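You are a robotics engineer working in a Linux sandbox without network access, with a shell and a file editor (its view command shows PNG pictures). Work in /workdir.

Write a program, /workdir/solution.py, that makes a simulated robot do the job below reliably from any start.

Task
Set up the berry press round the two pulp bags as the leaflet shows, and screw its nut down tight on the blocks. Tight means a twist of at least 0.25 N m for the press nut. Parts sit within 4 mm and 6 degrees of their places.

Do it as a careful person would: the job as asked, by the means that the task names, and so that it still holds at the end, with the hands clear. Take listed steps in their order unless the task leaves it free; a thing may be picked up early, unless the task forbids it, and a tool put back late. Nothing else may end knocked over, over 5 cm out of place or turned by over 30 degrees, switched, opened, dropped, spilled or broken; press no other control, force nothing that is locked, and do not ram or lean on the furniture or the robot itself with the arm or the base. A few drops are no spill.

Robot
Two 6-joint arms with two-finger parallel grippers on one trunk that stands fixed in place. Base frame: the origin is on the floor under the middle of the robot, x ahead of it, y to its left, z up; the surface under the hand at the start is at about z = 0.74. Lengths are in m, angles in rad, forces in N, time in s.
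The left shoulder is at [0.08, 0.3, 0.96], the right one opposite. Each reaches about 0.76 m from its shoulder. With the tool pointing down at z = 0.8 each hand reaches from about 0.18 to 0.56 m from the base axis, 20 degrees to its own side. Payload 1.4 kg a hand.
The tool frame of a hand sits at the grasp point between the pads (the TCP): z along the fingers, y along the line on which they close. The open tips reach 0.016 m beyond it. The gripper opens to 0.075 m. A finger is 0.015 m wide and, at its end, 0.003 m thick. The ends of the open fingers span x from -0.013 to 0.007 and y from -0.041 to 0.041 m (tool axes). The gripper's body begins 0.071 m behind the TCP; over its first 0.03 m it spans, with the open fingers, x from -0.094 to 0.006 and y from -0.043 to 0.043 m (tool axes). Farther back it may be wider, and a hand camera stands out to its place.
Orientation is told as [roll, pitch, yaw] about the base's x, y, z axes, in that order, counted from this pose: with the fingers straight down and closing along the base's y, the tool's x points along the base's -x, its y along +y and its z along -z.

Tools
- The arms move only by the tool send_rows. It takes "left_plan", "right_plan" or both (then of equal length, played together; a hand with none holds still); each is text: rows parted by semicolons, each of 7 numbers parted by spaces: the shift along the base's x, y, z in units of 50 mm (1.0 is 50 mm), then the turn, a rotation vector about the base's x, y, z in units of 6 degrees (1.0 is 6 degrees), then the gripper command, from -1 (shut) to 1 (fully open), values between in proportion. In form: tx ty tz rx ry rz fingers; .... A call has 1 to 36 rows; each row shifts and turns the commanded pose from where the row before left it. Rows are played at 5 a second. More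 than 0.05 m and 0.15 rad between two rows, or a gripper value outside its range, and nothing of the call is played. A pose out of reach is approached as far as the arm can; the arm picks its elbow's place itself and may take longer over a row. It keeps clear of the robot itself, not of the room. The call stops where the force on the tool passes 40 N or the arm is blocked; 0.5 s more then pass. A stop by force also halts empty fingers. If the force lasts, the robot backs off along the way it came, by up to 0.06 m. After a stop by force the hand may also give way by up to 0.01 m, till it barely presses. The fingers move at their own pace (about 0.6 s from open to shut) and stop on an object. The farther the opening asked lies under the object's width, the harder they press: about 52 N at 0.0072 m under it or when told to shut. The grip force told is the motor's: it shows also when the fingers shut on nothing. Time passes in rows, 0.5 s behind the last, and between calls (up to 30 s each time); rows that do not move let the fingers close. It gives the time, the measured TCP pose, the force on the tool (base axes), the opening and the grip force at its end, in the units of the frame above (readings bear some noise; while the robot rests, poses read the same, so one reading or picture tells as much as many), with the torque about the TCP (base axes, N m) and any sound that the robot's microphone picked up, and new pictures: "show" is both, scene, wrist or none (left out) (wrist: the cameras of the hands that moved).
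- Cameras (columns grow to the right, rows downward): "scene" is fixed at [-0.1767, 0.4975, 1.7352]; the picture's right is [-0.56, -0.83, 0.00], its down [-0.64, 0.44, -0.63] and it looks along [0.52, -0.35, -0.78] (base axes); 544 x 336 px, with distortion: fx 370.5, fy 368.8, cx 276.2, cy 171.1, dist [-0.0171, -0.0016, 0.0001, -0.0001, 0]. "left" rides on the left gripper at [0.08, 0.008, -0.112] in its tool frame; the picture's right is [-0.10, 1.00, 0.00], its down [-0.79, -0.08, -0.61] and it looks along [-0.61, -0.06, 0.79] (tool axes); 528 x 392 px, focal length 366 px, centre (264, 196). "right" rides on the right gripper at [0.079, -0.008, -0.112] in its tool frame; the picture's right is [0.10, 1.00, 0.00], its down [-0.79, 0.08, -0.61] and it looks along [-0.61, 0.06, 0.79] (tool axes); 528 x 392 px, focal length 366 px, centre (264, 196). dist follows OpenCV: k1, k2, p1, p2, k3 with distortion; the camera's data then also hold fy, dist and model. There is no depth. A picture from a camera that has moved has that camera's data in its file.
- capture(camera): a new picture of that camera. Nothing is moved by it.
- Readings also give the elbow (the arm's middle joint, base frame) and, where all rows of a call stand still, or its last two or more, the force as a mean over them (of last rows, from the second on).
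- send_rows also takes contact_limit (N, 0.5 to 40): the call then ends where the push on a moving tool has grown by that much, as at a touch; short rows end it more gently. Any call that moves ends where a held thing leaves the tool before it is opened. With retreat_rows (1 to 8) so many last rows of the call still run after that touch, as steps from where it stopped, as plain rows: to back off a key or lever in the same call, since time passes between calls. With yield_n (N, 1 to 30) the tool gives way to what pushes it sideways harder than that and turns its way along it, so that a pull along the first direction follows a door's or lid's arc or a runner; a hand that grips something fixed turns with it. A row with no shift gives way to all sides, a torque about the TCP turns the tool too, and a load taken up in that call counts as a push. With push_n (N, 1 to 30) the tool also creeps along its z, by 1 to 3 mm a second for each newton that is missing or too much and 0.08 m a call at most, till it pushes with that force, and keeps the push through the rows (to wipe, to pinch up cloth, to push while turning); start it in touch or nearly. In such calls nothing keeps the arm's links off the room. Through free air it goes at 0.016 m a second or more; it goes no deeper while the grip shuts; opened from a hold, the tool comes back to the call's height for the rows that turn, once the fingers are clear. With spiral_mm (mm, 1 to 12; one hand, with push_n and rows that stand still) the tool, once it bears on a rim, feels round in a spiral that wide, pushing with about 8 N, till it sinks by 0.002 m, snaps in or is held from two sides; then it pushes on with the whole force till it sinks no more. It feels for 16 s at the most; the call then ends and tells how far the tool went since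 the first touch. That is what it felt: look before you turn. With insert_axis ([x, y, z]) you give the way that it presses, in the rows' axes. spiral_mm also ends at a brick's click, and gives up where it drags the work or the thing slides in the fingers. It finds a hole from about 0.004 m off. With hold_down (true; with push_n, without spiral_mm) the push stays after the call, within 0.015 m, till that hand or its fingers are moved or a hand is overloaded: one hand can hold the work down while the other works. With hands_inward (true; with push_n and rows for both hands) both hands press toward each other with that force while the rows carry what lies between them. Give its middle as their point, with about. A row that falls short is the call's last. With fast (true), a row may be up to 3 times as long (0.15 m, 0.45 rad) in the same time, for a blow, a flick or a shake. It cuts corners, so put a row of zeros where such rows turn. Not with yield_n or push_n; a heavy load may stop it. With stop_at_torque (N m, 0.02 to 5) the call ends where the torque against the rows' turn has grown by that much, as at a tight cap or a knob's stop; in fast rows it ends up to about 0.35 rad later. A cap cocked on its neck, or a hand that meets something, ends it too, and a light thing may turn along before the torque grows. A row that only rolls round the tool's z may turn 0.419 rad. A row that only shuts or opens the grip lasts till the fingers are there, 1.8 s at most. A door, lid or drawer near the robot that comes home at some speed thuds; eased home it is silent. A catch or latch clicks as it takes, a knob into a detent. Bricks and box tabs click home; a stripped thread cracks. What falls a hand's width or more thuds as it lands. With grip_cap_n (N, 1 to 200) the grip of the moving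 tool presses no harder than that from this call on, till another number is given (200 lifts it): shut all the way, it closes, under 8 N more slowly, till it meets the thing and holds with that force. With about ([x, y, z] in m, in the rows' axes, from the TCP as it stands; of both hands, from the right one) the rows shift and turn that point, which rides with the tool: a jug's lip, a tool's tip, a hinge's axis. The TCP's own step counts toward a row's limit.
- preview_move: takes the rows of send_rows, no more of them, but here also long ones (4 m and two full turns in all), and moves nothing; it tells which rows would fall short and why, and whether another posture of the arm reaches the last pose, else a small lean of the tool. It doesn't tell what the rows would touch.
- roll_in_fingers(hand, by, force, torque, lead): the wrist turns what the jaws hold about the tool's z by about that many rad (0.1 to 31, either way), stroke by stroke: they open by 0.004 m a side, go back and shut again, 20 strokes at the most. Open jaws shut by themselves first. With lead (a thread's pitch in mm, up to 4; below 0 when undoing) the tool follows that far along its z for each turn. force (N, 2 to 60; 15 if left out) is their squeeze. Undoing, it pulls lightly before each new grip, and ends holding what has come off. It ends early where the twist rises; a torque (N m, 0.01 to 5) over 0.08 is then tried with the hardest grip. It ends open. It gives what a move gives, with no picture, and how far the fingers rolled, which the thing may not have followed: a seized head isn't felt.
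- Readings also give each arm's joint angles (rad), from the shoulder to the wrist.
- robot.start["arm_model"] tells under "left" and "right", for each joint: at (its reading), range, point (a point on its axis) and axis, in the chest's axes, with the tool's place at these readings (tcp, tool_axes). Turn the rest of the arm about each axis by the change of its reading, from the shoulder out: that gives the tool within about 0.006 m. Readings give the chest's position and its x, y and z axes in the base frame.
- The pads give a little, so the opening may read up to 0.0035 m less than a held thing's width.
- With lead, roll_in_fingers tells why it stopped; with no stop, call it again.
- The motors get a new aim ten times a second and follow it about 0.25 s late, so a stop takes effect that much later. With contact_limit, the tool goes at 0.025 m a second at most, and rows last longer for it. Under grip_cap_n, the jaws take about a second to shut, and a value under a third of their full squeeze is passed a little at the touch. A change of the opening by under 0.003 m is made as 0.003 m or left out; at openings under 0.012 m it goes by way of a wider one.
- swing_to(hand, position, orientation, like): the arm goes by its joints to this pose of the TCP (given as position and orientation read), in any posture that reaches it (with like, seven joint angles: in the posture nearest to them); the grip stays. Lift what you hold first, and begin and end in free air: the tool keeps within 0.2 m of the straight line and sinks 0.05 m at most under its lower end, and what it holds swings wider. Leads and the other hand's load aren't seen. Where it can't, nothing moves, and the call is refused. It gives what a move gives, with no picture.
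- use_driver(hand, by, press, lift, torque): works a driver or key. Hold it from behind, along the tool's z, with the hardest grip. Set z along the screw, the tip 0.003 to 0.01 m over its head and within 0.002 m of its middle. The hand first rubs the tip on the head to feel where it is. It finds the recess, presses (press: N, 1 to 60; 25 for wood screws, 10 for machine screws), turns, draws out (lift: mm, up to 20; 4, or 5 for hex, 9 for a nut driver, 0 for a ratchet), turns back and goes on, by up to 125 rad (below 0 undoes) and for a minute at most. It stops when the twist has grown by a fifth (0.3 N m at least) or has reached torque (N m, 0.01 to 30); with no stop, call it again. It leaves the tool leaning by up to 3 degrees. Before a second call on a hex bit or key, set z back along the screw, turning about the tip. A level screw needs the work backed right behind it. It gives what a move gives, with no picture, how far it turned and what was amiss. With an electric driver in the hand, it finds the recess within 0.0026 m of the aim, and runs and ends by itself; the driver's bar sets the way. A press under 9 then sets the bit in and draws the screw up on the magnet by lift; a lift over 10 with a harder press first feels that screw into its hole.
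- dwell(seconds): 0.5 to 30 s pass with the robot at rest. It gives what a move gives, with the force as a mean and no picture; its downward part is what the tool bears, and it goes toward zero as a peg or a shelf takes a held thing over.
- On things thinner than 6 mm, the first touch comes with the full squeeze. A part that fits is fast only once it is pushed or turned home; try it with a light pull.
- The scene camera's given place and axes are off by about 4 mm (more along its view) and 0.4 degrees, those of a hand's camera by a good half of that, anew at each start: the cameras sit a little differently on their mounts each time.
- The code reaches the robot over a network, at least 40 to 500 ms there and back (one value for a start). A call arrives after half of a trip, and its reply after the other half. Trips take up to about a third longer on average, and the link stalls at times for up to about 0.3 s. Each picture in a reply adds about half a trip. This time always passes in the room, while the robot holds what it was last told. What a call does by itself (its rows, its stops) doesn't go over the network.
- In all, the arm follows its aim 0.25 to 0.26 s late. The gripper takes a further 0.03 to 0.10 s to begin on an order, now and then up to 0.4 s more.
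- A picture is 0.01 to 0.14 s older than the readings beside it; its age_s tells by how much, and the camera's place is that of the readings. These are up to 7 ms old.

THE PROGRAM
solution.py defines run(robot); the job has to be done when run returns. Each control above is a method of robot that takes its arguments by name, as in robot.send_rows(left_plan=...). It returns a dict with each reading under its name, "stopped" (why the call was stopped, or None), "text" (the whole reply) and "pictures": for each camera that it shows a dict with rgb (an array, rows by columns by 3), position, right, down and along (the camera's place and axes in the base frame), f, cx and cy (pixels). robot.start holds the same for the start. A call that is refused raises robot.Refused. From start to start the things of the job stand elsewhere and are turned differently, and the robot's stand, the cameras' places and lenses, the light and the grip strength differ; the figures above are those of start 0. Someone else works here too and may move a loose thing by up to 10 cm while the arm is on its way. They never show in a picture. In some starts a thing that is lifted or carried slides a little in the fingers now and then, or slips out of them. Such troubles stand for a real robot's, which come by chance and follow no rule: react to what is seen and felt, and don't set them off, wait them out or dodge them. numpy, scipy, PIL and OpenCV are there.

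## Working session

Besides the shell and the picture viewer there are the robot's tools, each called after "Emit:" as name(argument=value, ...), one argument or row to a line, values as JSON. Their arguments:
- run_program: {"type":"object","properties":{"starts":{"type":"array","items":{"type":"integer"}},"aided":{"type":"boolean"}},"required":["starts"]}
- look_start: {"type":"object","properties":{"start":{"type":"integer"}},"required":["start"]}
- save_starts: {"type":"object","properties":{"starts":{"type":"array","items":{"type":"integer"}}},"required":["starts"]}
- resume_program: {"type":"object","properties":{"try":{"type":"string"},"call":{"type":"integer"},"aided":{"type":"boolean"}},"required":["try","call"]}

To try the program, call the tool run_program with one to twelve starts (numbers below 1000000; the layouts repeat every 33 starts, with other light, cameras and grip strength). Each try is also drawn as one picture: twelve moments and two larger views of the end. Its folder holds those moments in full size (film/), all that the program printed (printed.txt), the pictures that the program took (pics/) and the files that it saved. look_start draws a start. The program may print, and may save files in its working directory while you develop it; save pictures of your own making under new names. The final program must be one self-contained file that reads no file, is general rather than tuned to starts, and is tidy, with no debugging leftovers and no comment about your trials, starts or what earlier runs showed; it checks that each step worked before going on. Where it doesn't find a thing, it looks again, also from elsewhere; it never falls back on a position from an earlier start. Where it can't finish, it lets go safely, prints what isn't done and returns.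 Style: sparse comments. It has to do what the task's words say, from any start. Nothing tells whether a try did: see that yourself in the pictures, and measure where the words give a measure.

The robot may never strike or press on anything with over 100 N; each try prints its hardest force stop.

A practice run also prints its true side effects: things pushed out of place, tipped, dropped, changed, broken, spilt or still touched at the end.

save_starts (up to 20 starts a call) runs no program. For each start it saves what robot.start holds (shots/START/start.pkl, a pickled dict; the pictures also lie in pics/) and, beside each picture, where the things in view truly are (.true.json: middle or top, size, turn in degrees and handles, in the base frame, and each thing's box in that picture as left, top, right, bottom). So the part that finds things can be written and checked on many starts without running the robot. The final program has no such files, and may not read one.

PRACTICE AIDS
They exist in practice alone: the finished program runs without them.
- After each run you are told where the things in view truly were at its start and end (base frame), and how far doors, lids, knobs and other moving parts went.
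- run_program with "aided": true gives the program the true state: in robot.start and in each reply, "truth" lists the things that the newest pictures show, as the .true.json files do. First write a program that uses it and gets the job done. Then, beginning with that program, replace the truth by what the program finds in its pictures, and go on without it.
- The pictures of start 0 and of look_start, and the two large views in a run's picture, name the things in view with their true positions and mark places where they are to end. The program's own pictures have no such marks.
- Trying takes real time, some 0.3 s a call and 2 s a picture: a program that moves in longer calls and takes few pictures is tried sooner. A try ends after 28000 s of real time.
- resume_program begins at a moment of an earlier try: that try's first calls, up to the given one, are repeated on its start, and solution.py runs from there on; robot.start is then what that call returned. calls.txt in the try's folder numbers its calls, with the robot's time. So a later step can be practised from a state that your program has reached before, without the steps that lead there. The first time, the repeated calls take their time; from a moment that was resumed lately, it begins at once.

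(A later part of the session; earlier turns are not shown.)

```bash
cd /workdir && wc -l src/*.py && cat src/p90_plan.py
```

```text
   120 src/p1_base.py
   168 src/p2_mesh.py
   107 src/p3_shapes.py
    80 src/p4_view.py
   119 src/p5_arm.py
    98 src/p6_drive.py
   190 src/p7_scene.py
   250 src/p8_find.py
   502 src/p90_plan.py
    76 src/p91_goals.py
   484 src/p92_job.py
  2194 total


# ---------------------------------------------------------------- planning

LIFT, BACK_OFF = 0.042 * UP, -0.042 * UP
TIP = np.array([0.002, 0, 0.014])
HAND = np.insert(np.vstack([SHAPES[name].verts for name in ("finger_a", "palm", "left_camera")]), 3, 1, 1).T
PICK_GAPS, RELEASE_GAP = (0.02, 0.011), 0.008
MARGINS, ARM_GAP = (0.003, 0.0013), 0.025
SLIDING_FRICTION = 0.7
DRAG_FORCE = {kind: 5.5 + 2 * weight for kind, weight in WEIGHT.items()}
CRANK, CRANK_LIFT, TIP_LAG = np.array([0.044, 0, 0.016]), 0.028 * UP, 10 * DEG


def contacts(kind):
    """Where fingertips may hold a thing: place, height of the tips, closing direction, width (mm) and cost."""
    if kind == "bag":
        for y, z in itertools.product(range(-32, 33, 8), (26, 34, 43)):
            outer = math.sqrt(62 ** 2 - max(abs(y) - 8, 0) ** 2)
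            yield ((outer + 10) / 2, y, z), X, outer - 10, (y / 24) ** 2 + (z - 26) / 25 * (1 + (y / 16) ** 2)
    elif kind == "half":
        for a in STAVES * DEG:
            out = turn(UP, a) @ X
            yield 70.5 * out + 80.5 * UP, out, 8.6, a * a
    elif kind == "staple":
        for y, z in itertools.product(range(-12, 13, 3), (27, 32)):
            yield (0, y, z), X, 33.6, (y / 7) ** 2 + (z - 27) / 10
    elif kind == "board":
        for y, z in itertools.product(range(-30, 31, 10), (18, 23)):
            yield (34, y, z), X, 17.2, (y / 45) ** 2 + (z - 18) / 10
    elif kind == "block":
        for x, z in itertools.product(range(-45, 46, 9), (5, 11)):
            yield (x, 0, z), Y, 25.6, (x / 45) ** 2 + (z - 5) / 15
    elif kind == "nut":
        for a, z in itertools.product(range(-36, 37, 12), (10, 16)):
            yield (0, 0, z), turn(UP, a * DEG) @ Y, 33.8, (a / 50) ** 2 + (z - 10) / 15


def upright_grips(kind):
    """Tool poses that close on the contacts from above, at every tilt, with their widths and costs."""
    tip = SHAPES["finger_a"].cloud(MM)[0]
    tip = tip[tip[:, 2] > -0.006] * (1, 0, 1)
    tilts = np.arange(-84, 85, 4 if kind == "staple" else 7)
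    for (point, closing, width, cost), tilt, sign in itertools.product(contacts(kind), tilts, (1, -1)):
        y, z = sign * closing, turn(closing, tilt * DEG) @ -UP
        R = np.c_[np.cross(y, z), y, z]
        pad = tip @ R.T
        pad = pad[pad[:, 2] - pad[:, 2].min() < SHAPES[kind].hi[2] - point[2] * MM]
        place = np.multiply(point, MM) - np.r_[(pad.min(0) + pad.max(0))[:2] / 2, pad[:, 2].min()]
        if (np.abs(pad + place - SHAPES[kind].centre) < SHAPES[kind].hi - SHAPES[kind].centre).all(1).sum() > 80:
            yield pose(R, place), width * MM, cost + (tilt / 50) ** 2


def any_grips(kind):
    """Tool poses that pinch a thing between two facing surfaces, from any side, with their widths and costs."""
    shape, rng = SHAPES[kind], np.random.default_rng(0)
    P, N, _ = shape.cloud(shape.radius / 12)
    for i in rng.integers(len(P), size=6000):
        depth = (P[i] - P) @ N[i]
        aside = norm(P[i] - P - np.outer(depth, N[i]))
        facing = (N @ N[i] < -0.94) & (depth > 0.004) & (depth < WIDEST - 0.006) & (aside < shape.radius / 16)
        if facing.any():
            width, x = depth[facing].max(), unit(np.cross(N[i], rng.normal(size=3)))
            z, middle = np.cross(x, N[i]), P[i] - N[i] * width / 2
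            yield pose(np.c_[x, N[i], z], middle - rng.uniform(0.005, 0.011) * z), width, (norm(middle - shape.balance) / 0.04) ** 2


class Grips:
    """Those of some tool poses, in a thing's own frame, at which the hand is clear of the thing."""

    def __init__(self, kind, rows, shifts=(0,)):
        self.T, self.width, self.cost = map(np.array, zip(*rows))
        for shift, (name, side) in itertools.product(shifts, (("finger_a", 1), ("finger_b", -1), ("palm", 0), ("left_camera", 0))):
            S = self.T @ pose(p=np.outer(self.width + RELEASE_GAP, side * Y / 2) + shift)
            free = SHAPES[kind].distance(apply(S, SHAPES[name].probes), 0.003).min(1) > 0.002
            self.T, self.width, self.cost = self.T[free], self.width[free], self.cost[free]


GRIPS = {kind: Grips(kind, upright_grips(kind)) for kind in WEIGHT}


def apart(shape, T, obstacles, far):
    """The least distance from a shape, at each of the poses T, to some (shape, pose) pairs."""
    least = np.full(len(T), far)
    for obstacle, S in obstacles:
        M = inv(S) @ T
        c = apply(M, shape.centre)
        near = norm(c - np.clip(c, obstacle.lo, obstacle.hi)) < shape.radius + least
        if near.any():
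            least[near] = np.minimum(least[near], obstacle.distance(apply(M[near], shape.probes), least[near].max()).min(1))
    return least


def mileage(way):
    """About how far the hand has gone at each corner of a joint path."""
    return np.r_[0, np.cumsum(norm(np.diff(way, axis=0) * (0.5, 0.5, 0.35, 0.2, 0.15, 0.08)) + 1e-9)]


def points_on(way, at):
    along = mileage(way)
    return np.array([np.interp(at, along, column) for column in way.T]).T


class Site:
    """A place to put a thing: its pose there, which may follow the estimate, and the way in as shifts from that pose.

    The thing may be let go at an offset, from which it drops or tips into its resting pose.
    """

    def __init__(self, rest, entry, side=None, cost=0.0, offset=pose()):
        self.rest, self.entry, self.side, self.cost, self.offset = rest, np.array(entry), side, cost, offset

    def where(self):
        return self.rest() @ self.offset


class Planner:
    def __init__(self, scene):
        self.scene, self.rng = scene, np.random.default_rng(0)
        self.margin, self.shunned = MARGINS[0], {arm: [] for arm in scene.arms}

    def obstacles(self, skip=()):
        return [(t.shape, t.where()) for t in self.scene.things if t not in skip] + [SHELF]

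    def room(self, shape, T, obstacles, far, floor=TABLE):
        """Like apart(), but also minds the table top and the walls along its far and right edges."""
        P = apply(T, shape.probes)
        (_, right), (back, _) = self.scene.table
        planes = np.min([P[..., 2] - floor, back - P[..., 0], P[..., 1] - right], 0).min(1)
        return np.minimum(planes, apart(shape, T, obstacles, far))

    def clearance(self, arm, q, opening, skip=(), far=0.015, others=(), load=None):
        """The free space round an arm and its load at each posture; `others` are the bodies of the other arm."""
        bodies, obstacles = arm.bodies(q, opening), self.obstacles([*skip, load])
        moving = bodies[:6] + ([(load.shape, bodies[2][1] @ load.T)] if load else [])
        least = np.full(len(q), far)
        for k, (shape, T) in enumerate(moving):
            own = [] if k in (4, 5) else bodies[6:] if k == 2 else bodies[5:]
            least = np.minimum(least, self.room(shape, T, obstacles + own, far, TABLE - 0.003 * (k < 2)))
            least = np.minimum(least, apart(shape, T, others, far + ARM_GAP) - ARM_GAP)
        # the robot keeps off its own body by where it reads the hand to be
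        *_, wrist, tool = arm.forward(q)
        read = [apart(shape, wrist if k == 4 else tool, [SHELF], far) for k, (shape, _) in enumerate(bodies[:5])]
        return np.min([least] + read, 0)

    def other_arm(self, arm):
        return [body for a in self.scene.arms if a is not arm for body in a.bodies(a.q, a.opening)]

    def burden(self, arm, way):
        """The length of a joint path, and more where a load would fall far or near an open edge of the table."""
        if not arm.load:
            return mileage(way)[-1]
        P = apply(arm.load.where(points_on(way, np.linspace(0, mileage(way)[-1], 12))), arm.load.shape.probes)
        (x, y, _), height = P.mean(1).T, P[..., 2].min(1) - TABLE
        edge = np.minimum(x - self.scene.table[0, 0], self.scene.table[1, 1] - y)
        return mileage(way)[-1] + 3 * np.mean((LIFT[2] + np.abs(height - LIFT[2])) * (1 + 3 * np.exp(-edge / 0.06)))

    def route(self, arm, goal):
        """The corners of a short clear joint path, or None."""
        opening = arm.opening if arm.load else max(arm.opening, arm.asked)
        free = lambda q: self.clearance(arm, q, opening, (), 0.025, self.other_arm(arm), arm.load)
        ends = np.minimum(free(np.array([arm.q, goal])) * 0.6, 0.012) - 0.001

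        def clear(way, margin):
            length = mileage(way)[-1]
            for step in (0.045, 0.009):
                at = np.arange(step / 2, length, step)
                needed = np.minimum(np.minimum(ends[0] + 0.15 * at, ends[1] + 0.15 * (length - at)), margin)
                if len(at) and (free(points_on(way, at)) < needed).any():
                    return False
            return True

        over = lambda q, pull: [[]] + [[arm.raised(q, rise, pull, 0.5)] for rise in (0.025, 0.05, 0.08, 0.12, 0.17, 0.23)]
        ways = [(0, a + b) for pull in (0, 0.07) for a, b in itertools.product(over(arm.q, pull), over(goal, pull))]
        for _ in range(150):
            via = [arm.raised(arm.q + (goal - arm.q) * t, self.rng.uniform(0, 0.22), self.rng.uniform(-0.04, 0.16), 0.6)
                   for t in (0, self.rng.uniform(0.2, 0.8), 1)]
            ways.append((0.1, arm.limited(via + self.rng.normal(0, 0.06, (3, 6)))[self.rng.random(3) < 0.7]))
        ways = [(handicap, np.array([arm.q, *via, goal])) for handicap, via in ways]
        ways.sort(key=lambda way: way[0] + self.burden(arm, way[1]))
        for margin, (_, way) in itertools.product((0.02, 0.008), ways):
            if clear(way, margin):
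                return (self.lowered(arm, way, lambda way: clear(way, 0.024)) if arm.load else way)[1:]
        return None

    def lowered(self, arm, way, clear):
        """Bends a path, stretch by stretch, so that it carries a load lower and farther from the table's edges."""
        for _ in range(int(500 * min(mileage(way)[-1], 0.5))):
            bent = points_on(way, np.linspace(0, mileage(way)[-1], 9))
            share = np.maximum(1 - np.abs(np.arange(7) - self.rng.uniform(0, 6)) / self.rng.uniform(1, 4), 0)
            tools = shifted(arm.forward(bent[1:-1])[3], np.outer(share, self.rng.normal(-0.01 * UP, 0.02)))
            bent[1:-1][share > 0] = arm.limited(arm.inverse(tools, 0.4))[share > 0]
            if self.burden(arm, bent) < self.burden(arm, way) - 0.002 and clear(bent):
                way = bent
        return way

    def way_out(self, arm):
        """A short straight move that frees a hand, upward if nothing is in the way."""
        ways = unit(np.vstack([UP, UP + self.rng.normal(size=(120, 3))]))
        tools = shifted(arm.forward(arm.q)[3], np.multiply.outer([0.006, 0.014, 0.025, 0.04], ways))
        q = arm.limited(arm.inverse(tools, LEAST_BEND + 0.04), 0.02)
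        free = np.array([self.clearance(arm, step, arm.opening, (), 0.008, self.other_arm(arm), arm.load) for step in q])
        return q[:, np.argmax(free.sum(0) + 2 * free.min(0) + 0.15 * arm.forward(q[-1])[3][:, 2, 3])]

    def reach_cost(self, arm, at, shifts=(LIFT,)):
        """How hard it is to reach tool poses and to shift them, and those postures. Poses that went wrong cost more."""
        q = arm.reach(np.array([shifted(at, d) for d in (0, *shifts)]))
        slack = arm.slack(q).min(0)
        cost = np.where(slack > 0.04, np.maximum(1 - slack / 0.35, 0) ** 2, np.inf)
        for T in self.shunned[arm]:
            difference = (at - T)[..., :3, :] * [[4, 4, 4, 30], [4, 4, 4, 30], [4, 4, 4, 8]]
            cost += 2 * np.exp(-(difference ** 2).sum((-1, -2)))
        return cost, q

    def tightness(self, arm, postures, opening, skip=()):
        """The cost of the least clearance in each column of postures."""
        least = np.full(postures.shape[1], 0.015)
        for q in postures:
            live = least > self.margin
            if live.any():
                least[live] = np.minimum(least[live], self.clearance(arm, q[live], np.broadcast_to(opening, len(q))[live], skip))
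        return np.where(least > self.margin, 2.5 * (1 - least / 0.015) ** 2 + 6 * np.maximum(1 - least / 0.007, 0) ** 2, np.inf)

    def hold_costs(self, arm, thing, tools, width, shifts=(LIFT,), gaps=PICK_GAPS):
        """The cost of holding a thing at tool poses that are reached by some shifts, for each gap beside the fingers."""
        reach, q = self.reach_cost(arm, tools, shifts)
        q = np.concatenate([q, [q[0] + share * (q[1] - q[0]) for share in (0.25, 0.5)]])
        costs = np.full((len(gaps), len(tools)), np.inf)
        for k, spare in enumerate(gaps):
            ok = reach + k < costs.min(0)
            costs[k, ok] = reach[ok] + k + self.tightness(arm, q[:, ok], np.minimum(width[ok] + spare, WIDEST), [thing])
        return costs

    def grip_cost(self, arm, thing, site=None, at=None, among=slice(None)):
        """The cost of each grip for putting a thing at a site, or else for picking it up (were it `at` another pose)."""
        grips = GRIPS[thing.kind]
        tools = (site.where() if site else thing.where() if at is None else at) @ grips.T
        cost, way = np.full(len(tools), np.inf), (site.entry, [RELEASE_GAP]) if site else ()
        cost[among] = self.hold_costs(arm, thing, tools[among], grips.width[among], *way).min(0)
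        return cost + (site.cost if site else np.where(np.abs(tools[:, 2, 1]) < 0.27, grips.cost, np.inf))

    def landing(self, arm, sites):
        """The best of some sites for an arm's load as it now sits in the fingers."""
        if not sites:
            return None
        tools = np.array([site.where() for site in sites]) @ inv(arm.load.T)
        way = norm(gap(arm.hand(), tools) * np.repeat([3, 0.3], 3)) + [site.cost for site in sites]
        width = np.array([arm.opening])
        costs = {k: way[k] + self.hold_costs(arm, arm.load, tools[k:k + 1], width, sites[k].entry, [RELEASE_GAP]).min()
                 for k in np.argsort(self.reach_cost(arm, tools)[0] + way)[:40]}
        best = min(costs, key=costs.get)
        return sites[best] if np.isfinite(costs[best]) else None

    def on_table(self, shape, T):
        (near, right), (back, left) = self.scene.table + [[0.015], [-0.015]]
        P = apply(T, shape.probes[::4])[..., :2]
        return ((P.min(-2) > (near, right)) & (P.max(-2) < (back, left))).all(-1)

    def may_drop(self, thing):
        """Whether there is only bare table under a thing."""
        T = shifted(thing.where(), np.linspace(0, TABLE - thing.middle()[2], 8)[:, None] * UP)
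        return self.on_table(thing.shape, T[0]) and apart(thing.shape, T, self.obstacles([thing]), 0.01).min() > 0.008

    def spots(self, thing):
        """Free places on the table where a thing could be put down for a new grip."""
        x, y, yaw = self.rng.uniform((0.24, -0.45, 0), (0.52, 0.45, 2 * math.pi), (1500, 3)).T
< truncated lines 280-290 >
... t in things}
        puts = {(arm, s): self.grip_cost(arm, things[0], s) for arm in arms for s in sites}
        moves = [(picks[arm, t] + puts[arm, s], arm, t, s) for arm in arms for t in things for s in sites]
        cost, arm, thing, site = min(moves, key=lambda move: move[0].min())
        best = cost.min(), (arm, thing, int(cost.argmin()), site)
        onward = {arm: np.min([puts[arm, s] for s in sites], 0) + GRIPS[thing.kind].cost for arm in arms}
        if best[0] > min(c.min() for c in onward.values()) + 3:
            for t in things:
                for spots in (stands, self.spots(t)):
                    stop = self.stopover(t, spots, {a: picks[a, t] for a in arms}, onward)
                    best = cheaper(best, stop)
                    if np.isfinite(stop[0]):
                        break
        return best[1] if np.isfinite(best[0]) else None

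    def stopover(self, thing, spots, inward, onward):
        """The cheapest spot where a grip that can take the thing now gives way to one that can put it in its place."""
        grips, poses, stages = GRIPS[thing.kind], np.array([s.where() for s in spots]), []
        if not spots:
            return np.inf, None
        usable = np.any([(row @ grips.T @ HAND).min(1) > TABLE for row in np.unique(poses[:, 2].round(4), axis=0)], 0)
        for costs in (inward, onward):
            stage = {}
            for arm, cost in costs.items():
                among = np.argsort(np.where(usable, cost, np.inf))[:min(np.isfinite(cost[usable]).sum(), 20000 // len(spots))]
                if len(among):
                    stage[arm] = among, cost[among] + self.reach_cost(arm, poses[:, None] @ grips.T[among])[0]
            if not stage:
                return np.inf, None
            stages.append(stage)
        way = 2 * norm(apply(poses, thing.shape.centre) - thing.middle()) + 1.5
        rough = way + sum(np.min([cost.min(1) for _, cost in stage.values()], 0) for stage in stages)
        best = np.inf, None
        for k in np.argsort(rough)[:30]:
            if rough[k] >= best[0] - 0.3:
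                break
            first = {a: inward[a] + self.grip_cost(a, thing, spots[k], None, among) for a, (among, _) in stages[0].items()}
            second = [onward[a] - grips.cost + self.grip_cost(a, thing, None, poses[k], among)
                      for a, (among, _) in stages[1].items()]
            arm = min(first, key=lambda a: first[a].min())
            total = first[arm].min() + np.min(second) + way[k]
            if total < best[0]:
                best = total, (arm, thing, int(first[arm].argmin()), spots[k])
        return best

    def vantages(self, arm, point, others=()):
        """Postures from which an arm's camera sees a point past the shut fingers, the easiest first."""
        heading = azimuth(point - arm.foot)
        grid = np.meshgrid(range(-60, 61, 15), range(25, 70, 14), (-40, 0, 40), (0.24, 0.3, 0.36))
        swing, dip, roll, distance = (a.ravel() for a in grid)
        sight = turn(UP, heading + swing * DEG) @ turn(Y, dip * DEG) @ np.c_[Y, UP, X] @ turn(UP, roll * DEG)
        q = arm.reach(pose(sight @ turn(X, -14 * DEG), point - distance[:, None] * sight[..., 2]) @ inv(arm.camera))
        q, distance = q[arm.slack(q) > 0.12], distance[arm.slack(q) > 0.12]
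        ok = self.clearance(arm, q, np.zeros(len(q)), (), 0.036, self.other_arm(arm) + list(others)) > 0.035
        return q[ok][np.argsort(8 * distance[ok] + 0.3 * norm(q[ok] - arm.q))]

    def lookouts(self, arm, point):
        """Two postures from which an arm's camera has a free sight of a point, from different sides."""
        q = self.vantages(arm, point)
        if len(q):
            way = unit(arm.eye(q)[:, :3, 3] - point)
            ray = point + np.linspace(0.025, 0.2, 30)[:, None, None] * way
            free = np.min([shape.distance(apply(inv(T), ray), 0.01).min(0) for shape, T in self.obstacles()], 0) > 0.005
            q, way = q[free][:70], way[free][:70]
        return q[[0, np.argmin(way @ way[0])]] if len(q) else []

    def watching(self, arm, thing, busy=None):
        """The posture from which an arm's camera sees most of a thing's edges; the other arm will be in posture `busy`."""
        other, best = next(a for a in self.scene.arms if a is not arm), (10, None)
        busy = other.q if busy is None else busy
        postures = self.vantages(arm, apply(thing.where(busy), thing.shape.centre), other.bodies(busy, other.opening))[:90]
        for q in postures[::max(len(postures) // 15, 1)]:
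            shot = Shot(arm, arm.view, self.scene.arms)
            shot.stance = {arm: (q, 0.0), other: (busy, other.opening)}
            edge = self.scene.render(shot).edges(self.scene.things.index(thing), 3.0)
            best = better(best, (len(edge["points"]) if edge else 0, q))
        return best[1]

    def pokes(self, arm, points, swings, pitches, rolls):
        """Tool poses that put the shut fingertips on some points, for a range of hand attitudes (points by attitudes)."""
        swing, pitch, roll = (a.ravel() * DEG for a in np.meshgrid(swings, pitches, rolls))
        R = turn(UP, azimuth(points.mean(0) - arm.foot) + swing) @ turn(Y, -pitch) @ turn(UP, roll) @ DOWN
        return pose(R, points[:, None] - R @ TIP)

    def stroke(self, nut, hard, last=None):
        """A clockwise push on a handle of the nut: arm, hand attitude, and the azimuths to start, touch and end at.

        A hard push is a short one, made with the side of the fingers so that they can't ride under the handle.
        """
        best = np.inf, None
        for arm, half_turn, behind in itertools.product(self.scene.arms, (0, math.pi), np.array([28, 36, 44]) * DEG):
            heading = azimuth(nut.T[:3, 3] - arm.foot)
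            handle = heading + 55 * DEG + (yaw_of(nut.T) + half_turn - heading - 55 * DEG) % (2 * math.pi)
            end = handle - 30 * DEG if hard else heading + 45 * DEG
            if not hard and handle > heading + 235 * DEG:
                continue
            points = apply(flat(*nut.T[:3, 3], np.linspace(handle + behind, end, 6)), CRANK)
            tools = self.pokes(arm, points, range(-45, 46, 15) if hard else (0,), range(30, 73, 6), (0,))
            cost, q = self.reach_cost(arm, tools)
            cost = cost.max(0) + 3 * (tools[0, :, 2, 0] - 0.67) ** 2 + 2 * behind + (last not in (None, arm))
            cost += 12 * hard * (1 + tools[0, :, :3, 0] @ turn(UP, handle) @ -X / norm(tools[0, :, :2, 0]))
            ok = np.isfinite(cost)
            cost[ok] += 0.3 * self.tightness(arm, np.array([q[0, 0], (2 * q[0, 0] + q[1, 0]) / 3])[:, ok], 0.0)
            ok = np.isfinite(cost)
            cost[ok] += 0.3 * self.tightness(arm, q[0][:, ok], 0.0, [nut])
            if cost.min() < best[0]:
                best = cost.min(), (arm, tools[0, cost.argmin(), :3, :3], handle + behind, handle + TIP_LAG, end)
        return best[1]

    def backing_cost(self, arm, thing, tools, width, gaps):
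        return self.hold_costs(arm, thing, tools, width, [tools[:, :3, :3] @ BACK_OFF, LIFT], gaps).min(0)

    def unloading(self, arm, thing, grips):
        """The cheapest of some (cost, grip, width), with a pose over a free spot from which the thing tips most upright."""
        shape, count, best = thing.shape, 20000, (np.inf, None)
        ups, height, outcome = tipping(thing.kind)
        outcome = 4 * outcome + 40 * height
        area = (0.28, -0.45, TABLE + 0.04), (0.6, 0.45, TABLE + 0.04)
        tools = pose(random_turns(self.rng, count), self.rng.uniform(*area, (count, 3)))
        tools = tools[np.isfinite(self.reach_cost(arm, tools)[0])]
        lowest = (tools[:, 2, :3] @ HAND[:3]).min(1)
        for taking, grip, width in grips:
            T = tools @ inv(grip)
            up, middle = ups.query(T[:, 2, :3])[1], apply(T, shape.balance)
            lower = middle[:, 2] - height[up] - TABLE - 0.004
            fall = np.maximum(lower - lowest - 0.03, 0)
            T = shifted(T, np.outer(fall - lower, UP))
            cost = taking + outcome[up] + np.where(fall < 0.03, 120 * fall, np.inf) + 2 * tools[:, 2, 1] ** 2
            cost += 20 * np.maximum(np.abs(norm(middle[:, :2] - arm.foot[:2]) - 0.42) - 0.06, 0)
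            near = np.argsort(cost)[:80]
            near = near[(cost[near] < best[0] - 0.3) & self.on_table(shape, T[near])]
            free = apart(shape, T[near], self.obstacles([thing]), 0.05)
            cost[near] += 60 * (0.05 - free)
            near = near[free > 0.025][:15]
            if len(near):
                cost = cost[near] + self.backing_cost(arm, thing, T[near] @ grip, np.full(len(near), width), [RELEASE_GAP])
                best = cheaper(best, (cost.min(), (arm, grip, width, T[near[cost.argmin()]])))
        return best

    def righting(self, thing):
        """For a thing that has tumbled: arm, grip, width, and the pose to let it go in."""
        grips, plans = Grips(thing.kind, any_grips(thing.kind), (0, BACK_OFF / 3, BACK_OFF)), []
        for arm in self.scene.arms:
            taking = grips.cost + self.backing_cost(arm, thing, thing.T @ grips.T, grips.width, PICK_GAPS)
            best = np.argsort(taking)[:min(np.isfinite(taking).sum(), 120)]
            plans.append(self.unloading(arm, thing, zip(taking[best], grips.T[best], grips.width[best])))
        return cheaper(*plans)[1]

    def touches(self, thing):
        """Where a fingertip can push a thing's side or draw its top along without tipping it: points, normals, directions."""
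        T = thing.where()
        P, N, _ = thing.shape.cloud(0.006)
        P, N, middle = apply(T, P), N @ T[:3, :3].T, apply(T, thing.shape.balance)
        base = cv2.convexHull(np.float32(P[P[:, 2] < P[:, 2].min() + 0.002, :2]))
        top = P[(N[:, 2] > 0.9) & (P[:, 2] > P[:, 2].max() - 0.002)]
        within = lambda outline, point, margin=0: cv2.pointPolygonTest(outline, tuple(point[:2]), True) > margin
        if len(top) > 3:
            outline, centre = cv2.convexHull(np.float32(top[:, :2])), top.mean(0)
            long = np.linalg.svd(top - centre, full_matrices=False)[2][0]
            aside = ((top - centre) @ long).max() - 0.016
            ways = turn(UP, np.arange(0, 360, 15) * DEG) @ X
            for way, along in itertools.product(ways, (0, -aside, aside) if aside > 0.01 else (0,)):
                points = [centre + along * long - back * way for back in np.arange(0, 0.04, 0.002)]
                firm = [point for point in points if within(outline, point, 0.004)
                        and within(base, 0.8 * point + 0.2 * middle + SLIDING_FRICTION * (point[2] - TABLE) * way)]
                yield from ((point, UP, way) for point in firm[:1])
        sides = np.flatnonzero((np.abs(N[:, 2]) < 0.2) & (np.abs(P[:, 2] - min(TABLE + 0.02, P[:, 2].max() - 0.003)) < 0.004))
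        for k, slant in itertools.product(self.rng.permutation(sides)[:40], (-20, 0, 20)):
            if not within(base, P[k] + 0.012 * N[k]):
                yield P[k], N[k], turn(UP, slant * DEG) @ unit(N[k] * (-1, -1, 0))

    def slides(self, thing):
        """The clear poses that a thing takes as a fingertip moves it over the table, each with its touch and travel."""
        point, normal, way = map(np.array, zip(*self.touches(thing)))
        shape, obstacles, step = thing.shape, self.obstacles([thing]), 0.01
        T, live = np.repeat(thing.where()[None], len(point), 0), np.full(len(point), True)
        least = min(apart(shape, T[:1], obstacles, 0.02)[0] - 0.002, 0.012)
        span = np.where(normal[:, 2] > 0.9, 1, 0.55 * shape.radius)[:, None] ** 2
        for n in range(1, 21):
            middle = apply(T, shape.balance)
            lever = (point + (n - 1) * step * way - middle) * (1, 1, 0)
            shift = step * unit(span * way + lever * (lever * way).sum(1, keepdims=True))
            spin = np.cross(lever, shift) / span
            share = step / norm(shift + np.cross(spin, lever))[:, None]
            R = rot(spin * share) @ T[:, :3, :3]
            T = pose(R, middle + shift * share - R @ shape.balance)
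            facing = (R @ thing.where()[:3, :3].T @ normal[..., None])[..., 0]
            live &= ((facing[:, 2] > 0.9) | ((facing * shift).sum(1) < -0.75 * step)) & self.on_table(shape, T)
            live[live] = apart(shape, T[live], obstacles, 0.02) > least
            yield from ((T[k], point[k], normal[k], n * step * way[k]) for k in np.flatnonzero(live) if n % 2 == 0)

    def shove(self, thing):
        """How to bring a thing within reach: arm, first tool pose, its shift, whether it is on top, and the outcome."""
        slides, grips, arms = list(self.slides(thing)), GRIPS[thing.kind], self.scene.arms
        T = np.array([thing.where()] + [slide[0] for slide in slides])
        tools = T[:, None] @ grips.T[np.argsort(grips.cost * self.rng.random(len(grips.T)))[:80]]
        reach = np.min([self.reach_cost(arm, tools)[0] for arm in arms], 0)
        far = np.min([norm(apply(T, thing.shape.centre)[:, :2] - arm.foot[:2]) for arm in arms], 0)
        remote = 5 * np.minimum(np.sort(reach)[:, :20], 2).mean(1) + 10 * np.maximum(far - 0.5, 0)
        rough = remote[1:] + [6 * norm(slide[3]) for slide in slides]
        rough -= 40 * apart(thing.shape, T[1:], self.obstacles([thing]), 0.04)
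        best = np.inf, None
        for k in np.argsort(rough)[:150]:
            (end, point, normal, shift), options = slides[k], []
            if rough[k] > best[0] - 1.5:
                break
            on_top = normal[2] > 0.9
            for arm in arms:
                first = point + 0.016 * normal * (not on_top)
                points = np.linspace(first, point + shift, 6)
                tools = self.pokes(arm, points, range(-30, 31, 15), range(12, 67, 6), range(-120, 121, 30))
                # only a pad draws a thing along, and it touches only if the finger stands steeper than its back
                tools = tools[:, np.abs(tools[0, :, 2, 1]) < -1.05 * tools[0, :, 2, 2]] if on_top else tools
                cost, q = self.reach_cost(arm, tools)
                cost = cost.max(0) + 0.5 * (1 + tools[0, :, 2, 2]) + 50 * (point[2] - TABLE) * on_top
                pressed = q[0] + arm.give(q[0], TIP, min(0.4 * DRAG_FORCE[thing.kind], 90 * (point[2] - TABLE - 0.005)) * on_top)
                for postures, skip in ((q[:, 0], [thing] * int(on_top)), (np.concatenate([pressed, q[1, -1:]]), [thing])):
                    ok = rough[k] + cost < best[0]
                    cost[ok] += self.tightness(arm, postures[:, ok], 0.0, skip)
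                options.append((rough[k] + cost.min(), (arm, tools[0, cost.argmin()], point + shift - first, on_top, end)))
            cost, plan = cheaper(*options)
            if cost < best[0]:
                grip = min(self.grip_cost(arm, thing, at=end).min() for arm in arms)
                cost += 0.5 * min(grip, 12 if remote[k + 1] < remote[0] - 0.3 else np.inf)
                best = cheaper(best, (cost, plan))
        return best[1]
```

```bash
cd /workdir && cat src/p91_goals.py src/p6_drive.py
```

```text
# ---------------------------------------------------------------- what the leaflet shows

# kind: height over the table, and the way in as (outward, upward) shifts, all in mm
PLACES = dict(
    bag=(45, [(12, 45), (3, 10)]),
    half=(39.8, [(12, 40), (3, 9)]),
    staple=(95.3, [(0, 40), (0, 28)]),
    board=(107, [(4, 48), (0.8, 34)]),
    block=(143, [(6, 28), (1, 7)]),
    nut=(181, [(0, 35), (0, 18)]),
)
HALF_ROUND, RESTAGED = ("bag", "half", "board"), ("staple", "block")
PITCH = 2 * MM


def place_of(scene, kind, side):
    """Where a part belongs. Half-round parts lie on either side of the rib, the others toward its two ends."""
    offset = dict(staple=SOCKET[1], block=24).get(kind, 0)
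    T = scene.things[0].T @ flat(side * offset * MM, 0, PLACES[kind][0] * MM, side * math.pi / 2)
    halves = [half for half in scene.of("half") if half.side]
    if kind == "staple" and len(halves) == 2:
        a, b = (apply(inv(T) @ half.T, SOCKET * (1, -side * half.side, 1) * MM) for half in halves)
        T = T @ flat(*(a + b)[:2] / 2, 0, 0.25 * math.atan((b - a)[1] / (b - a)[0]))
    return T


def yaws_of(kind):
    return np.arange(0, 360, 360 if kind in HALF_ROUND else 15 if kind == "nut" else 180) * DEG


def misfit(scene, thing, side):
    """How far a part is from a place, as a share of what is allowed."""
    T, centre = place_of(scene, thing.kind, side), pose(p=thing.shape.centre)
    if thing.kind == "nut":
        x, y, z = apply(inv(T), thing.where()[:3, 3])
        return max(math.hypot(x, y) / (4 * MM), z / (4 * MM), lean_of(thing.where()) / (6 * DEG))
    error = gap(T @ flat(0, 0, 0, yaws_of(thing.kind)) @ centre, thing.where() @ centre)
    return np.maximum(norm(error[:, :3]) / (4 * MM), norm(error[:, 3:]) / (6 * DEG)).min()


def free_sides(scene, kind):
    return [side for side in (1, -1)[:PARTS[kind]] if all(t.side != side for t in scene.of(kind))]


def sites_of(scene, kind, side):
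    """The ways to let a part go at its place: a staple may slide home, also aslant, and a block may tip flat."""
    out = side * scene.things[0].T[:3, 1 if kind in HALF_ROUND else 0]
    entry = np.array([(a * out + b * UP) * MM for a, b in PLACES[kind][1]])
    variants = [(pose(), entry, 0.0)]
    if kind == "staple":
        variants, mouth = [], pose(p=0.02 * UP)
        for h, slant in itertools.product((6, 11, 16), (0, -11, 11)):
            offset = mouth @ pose(turn(Y, slant * DEG)) @ inv(mouth) @ pose(p=h * MM * UP)
            along = place_of(scene, kind, side)[:3, :3] @ offset[:3, 2]
            variants.append((offset, np.outer(entry[:, 2] - h * MM, along), (h - 6) / 6 + abs(slant) / 8))
    elif kind == "block":
        edge = pose(p=side * SHAPES[kind].hi[1] * Y)
        # the far block leans toward the spindle and has to keep off it
        for lean, yaw in itertools.product((7, 11), (0, -2.5, 2.5)) if side > 0 else ((14, 0), (27, 0)):
            outward = lean / 5.5 * (side > 0)
            offset = flat(0, -outward * MM, 0, yaw * DEG) @ edge @ pose(turn(X, -side * lean * DEG)) @ inv(edge)
            variants.append((offset, entry, 1 + lean / 10 + outward + abs(yaw) / 2))
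    return [Site(lambda Z=Z: place_of(scene, kind, side) @ Z, way, side, cost, inv(Z) @ offset @ Z)
            for offset, way, cost in variants for Z in flat(0, 0, 0, yaws_of(kind))]


def stands_of(scene, kind):
    """Where a part can be stood off the table for a new grip: in its near place, or a staple in an empty seat of its holder."""
    ready = kind in RESTAGED and not any(free_sides(scene, earlier) for earlier in list(PLACES)[:list(PLACES).index(kind)])
    stands = [Site(s.rest, s.entry, offset=s.offset) for s in sites_of(scene, kind, -1)[:2 * ready]]
    for holder, x, yaw in itertools.product(scene.of("holder") * (kind == "staple"), SEATS, yaws_of(kind)):
        seat = flat(x * MM, 0, 4 * MM, yaw)
        stands.append(Site(lambda h=holder, T=seat: h.T @ T, [0.035 * UP, 0.023 * UP], offset=pose(p=0.005 * UP)))
    return [s for s in stands if all(t.holder or norm(t.T[:3, 3] - s.rest()[:3, 3]) > 0.02 for t in scene.of(kind))]


# ---------------------------------------------------------------- moving

WIDEST = 0.075
STICTION = np.array([1.4, 3.2, 1.5, 8.8, 8, 9.6]) * 1e-3


class Shot:
    """A wrist picture, with how both arms stood when it was taken."""

    def __init__(self, arm, view, arms):
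        self.arm, self.view = arm, view
        self.stance = {a: (a.q.copy(), a.opening) for a in arms}
        self.eye = arm.eye(arm.q)


class Driver:
    """Plays joint paths as rows, leading each joint by what its friction takes away."""

    def __init__(self, robot):
        self.robot = robot
        self.arms = [Arm(robot.start, side) for side in SIDES]
        self.tone = {arm: table_tone(robot.start["pictures"][arm.side]["rgb"]) for arm in self.arms}

    def shot(self, arm, picture):
        tone = self.tone[arm]
        self.tone[arm] = tone + (table_tone(picture["rgb"], tone) - tone) * (0.4, 0.4, 1)
        arm.view = View(picture, self.tone[arm])
        return Shot(arm, arm.view, self.arms)

    def capture(self, arm):
        return self.shot(arm, self.robot.capture(camera=arm.side)["pictures"][arm.side])

    def paced(self, arm, corners, pace, origin=None):
        """Joint positions, one a row, from the origin (or where the arm is) through the corners, easing in and out."""
        corners = np.vstack([arm.q if origin is None else origin, corners])
        fine = np.vstack([np.linspace(a, b, 8, endpoint=False) for a, b in zip(corners, corners[1:])] + [corners[-1]])
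        tool = arm.forward(fine)[3]
        step = gap(tool[:-1], tool[1:])
        effort = np.max([norm(step[:, :3]), norm(step[:, 3:]) * 0.28, np.abs(np.diff(fine, axis=0)).max(1) * 0.28], 0)
        along = np.r_[0, np.cumsum(effort + 1e-9)]
        count = math.ceil(along[-1] / pace)
        speed = np.minimum(np.minimum(np.arange(count + 2), np.arange(count + 2)[::-1]) + 1, 3) if count > 2 else np.ones(count)
        at = np.cumsum(speed) / speed.sum() * along[-1]
        return np.array([np.interp(at, along, column) for column in fine.T]).T

    def play(self, paths, hold=2, free=True, look=False, **options):
        """Returns the reply, with "halted" telling whether the paths were cut short, and the pictures as "shots".

        What a free move misses by is learned: after a halt as an error in the commanded pose, else as the joints' bias.
        """
        length, commands = max(map(len, paths.values())) + hold, {}
        for arm, path in paths.items():
            before = np.vstack([[arm.q] * 4, path])[:len(path)]
            lead = STICTION * np.tanh((path - before) / (0.55 * STICTION + 0.001)) - arm.bias - arm.sag(path)
            command = arm.limited(arm.inverse(arm.forward(path + lead)[3], LEAST_BEND + 0.005), 0.005)
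            commands[arm] = command[np.minimum(np.arange(length), len(path) - 1)]
        reply = self.send(commands, look, **options)
        for arm, path in paths.items():
            if free and not reply["halted"]:
                error = arm.q - path[-1]
                arm.command = arm.command + arm.adrift * error
                arm.bias = np.clip(arm.bias + 0.5 * (1 - arm.adrift) * error, -0.03, 0.03)
                arm.adrift *= 0.6
        return reply

    def send(self, commands, look=False, **options):
        rows = {}
        for arm, command in commands.items():
            tool = arm.forward(np.vstack([arm.command, command]))[3]
            rows[arm] = gap(tool[:-1], tool[1:])
        split = np.max([np.ceil(np.maximum(norm(r[:, :3]) / 0.049, norm(r[:, 3:]) / 0.148) + 1e-9) for r in rows.values()], 0)
        for arm, r in rows.items():
            r = np.repeat(r / split[:, None], split.astype(int), 0) / np.repeat([0.05, 6 * DEG], 3)
            rows[arm] = [" ".join("%.5f" % v for v in [*row, 2 * arm.asked / WIDEST - 1]) for row in r]
        for first in range(0, int(split.sum()), 36):
            plans = {arm.side + "_plan": ";".join(r[first:first + 36]) for arm, r in rows.items()}
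            show = "wrist" if look and first + 36 >= split.sum() else "none"
            try:
                reply = dict(self.robot.send_rows(show=show, **plans, **options))
            except self.robot.Refused as refusal:
                raise Setback(f"a move was refused: {refusal}")
            reply["halted"] = bool(reply["stopped"]) or "out of reach" in reply["text"]
            if reply["halted"]:
                break
        for arm in self.arms:
            arm.update(reply)
        for arm, command in commands.items():
            arm.command, arm.adrift = (arm.q, 1.0) if reply["halted"] else (command[-1], arm.adrift)
        pictures = reply.get("pictures") or {}
        reply["shots"] = [self.shot(arm, pictures[arm.side]) if arm.side in pictures else self.capture(arm)
                          for arm in commands if look]
        return reply

    def jaws(self, arm, opening, rows=2, **options):
        arm.asked = min(opening, WIDEST)
        return self.send({arm: np.array([arm.command] * rows)}, **options)
```

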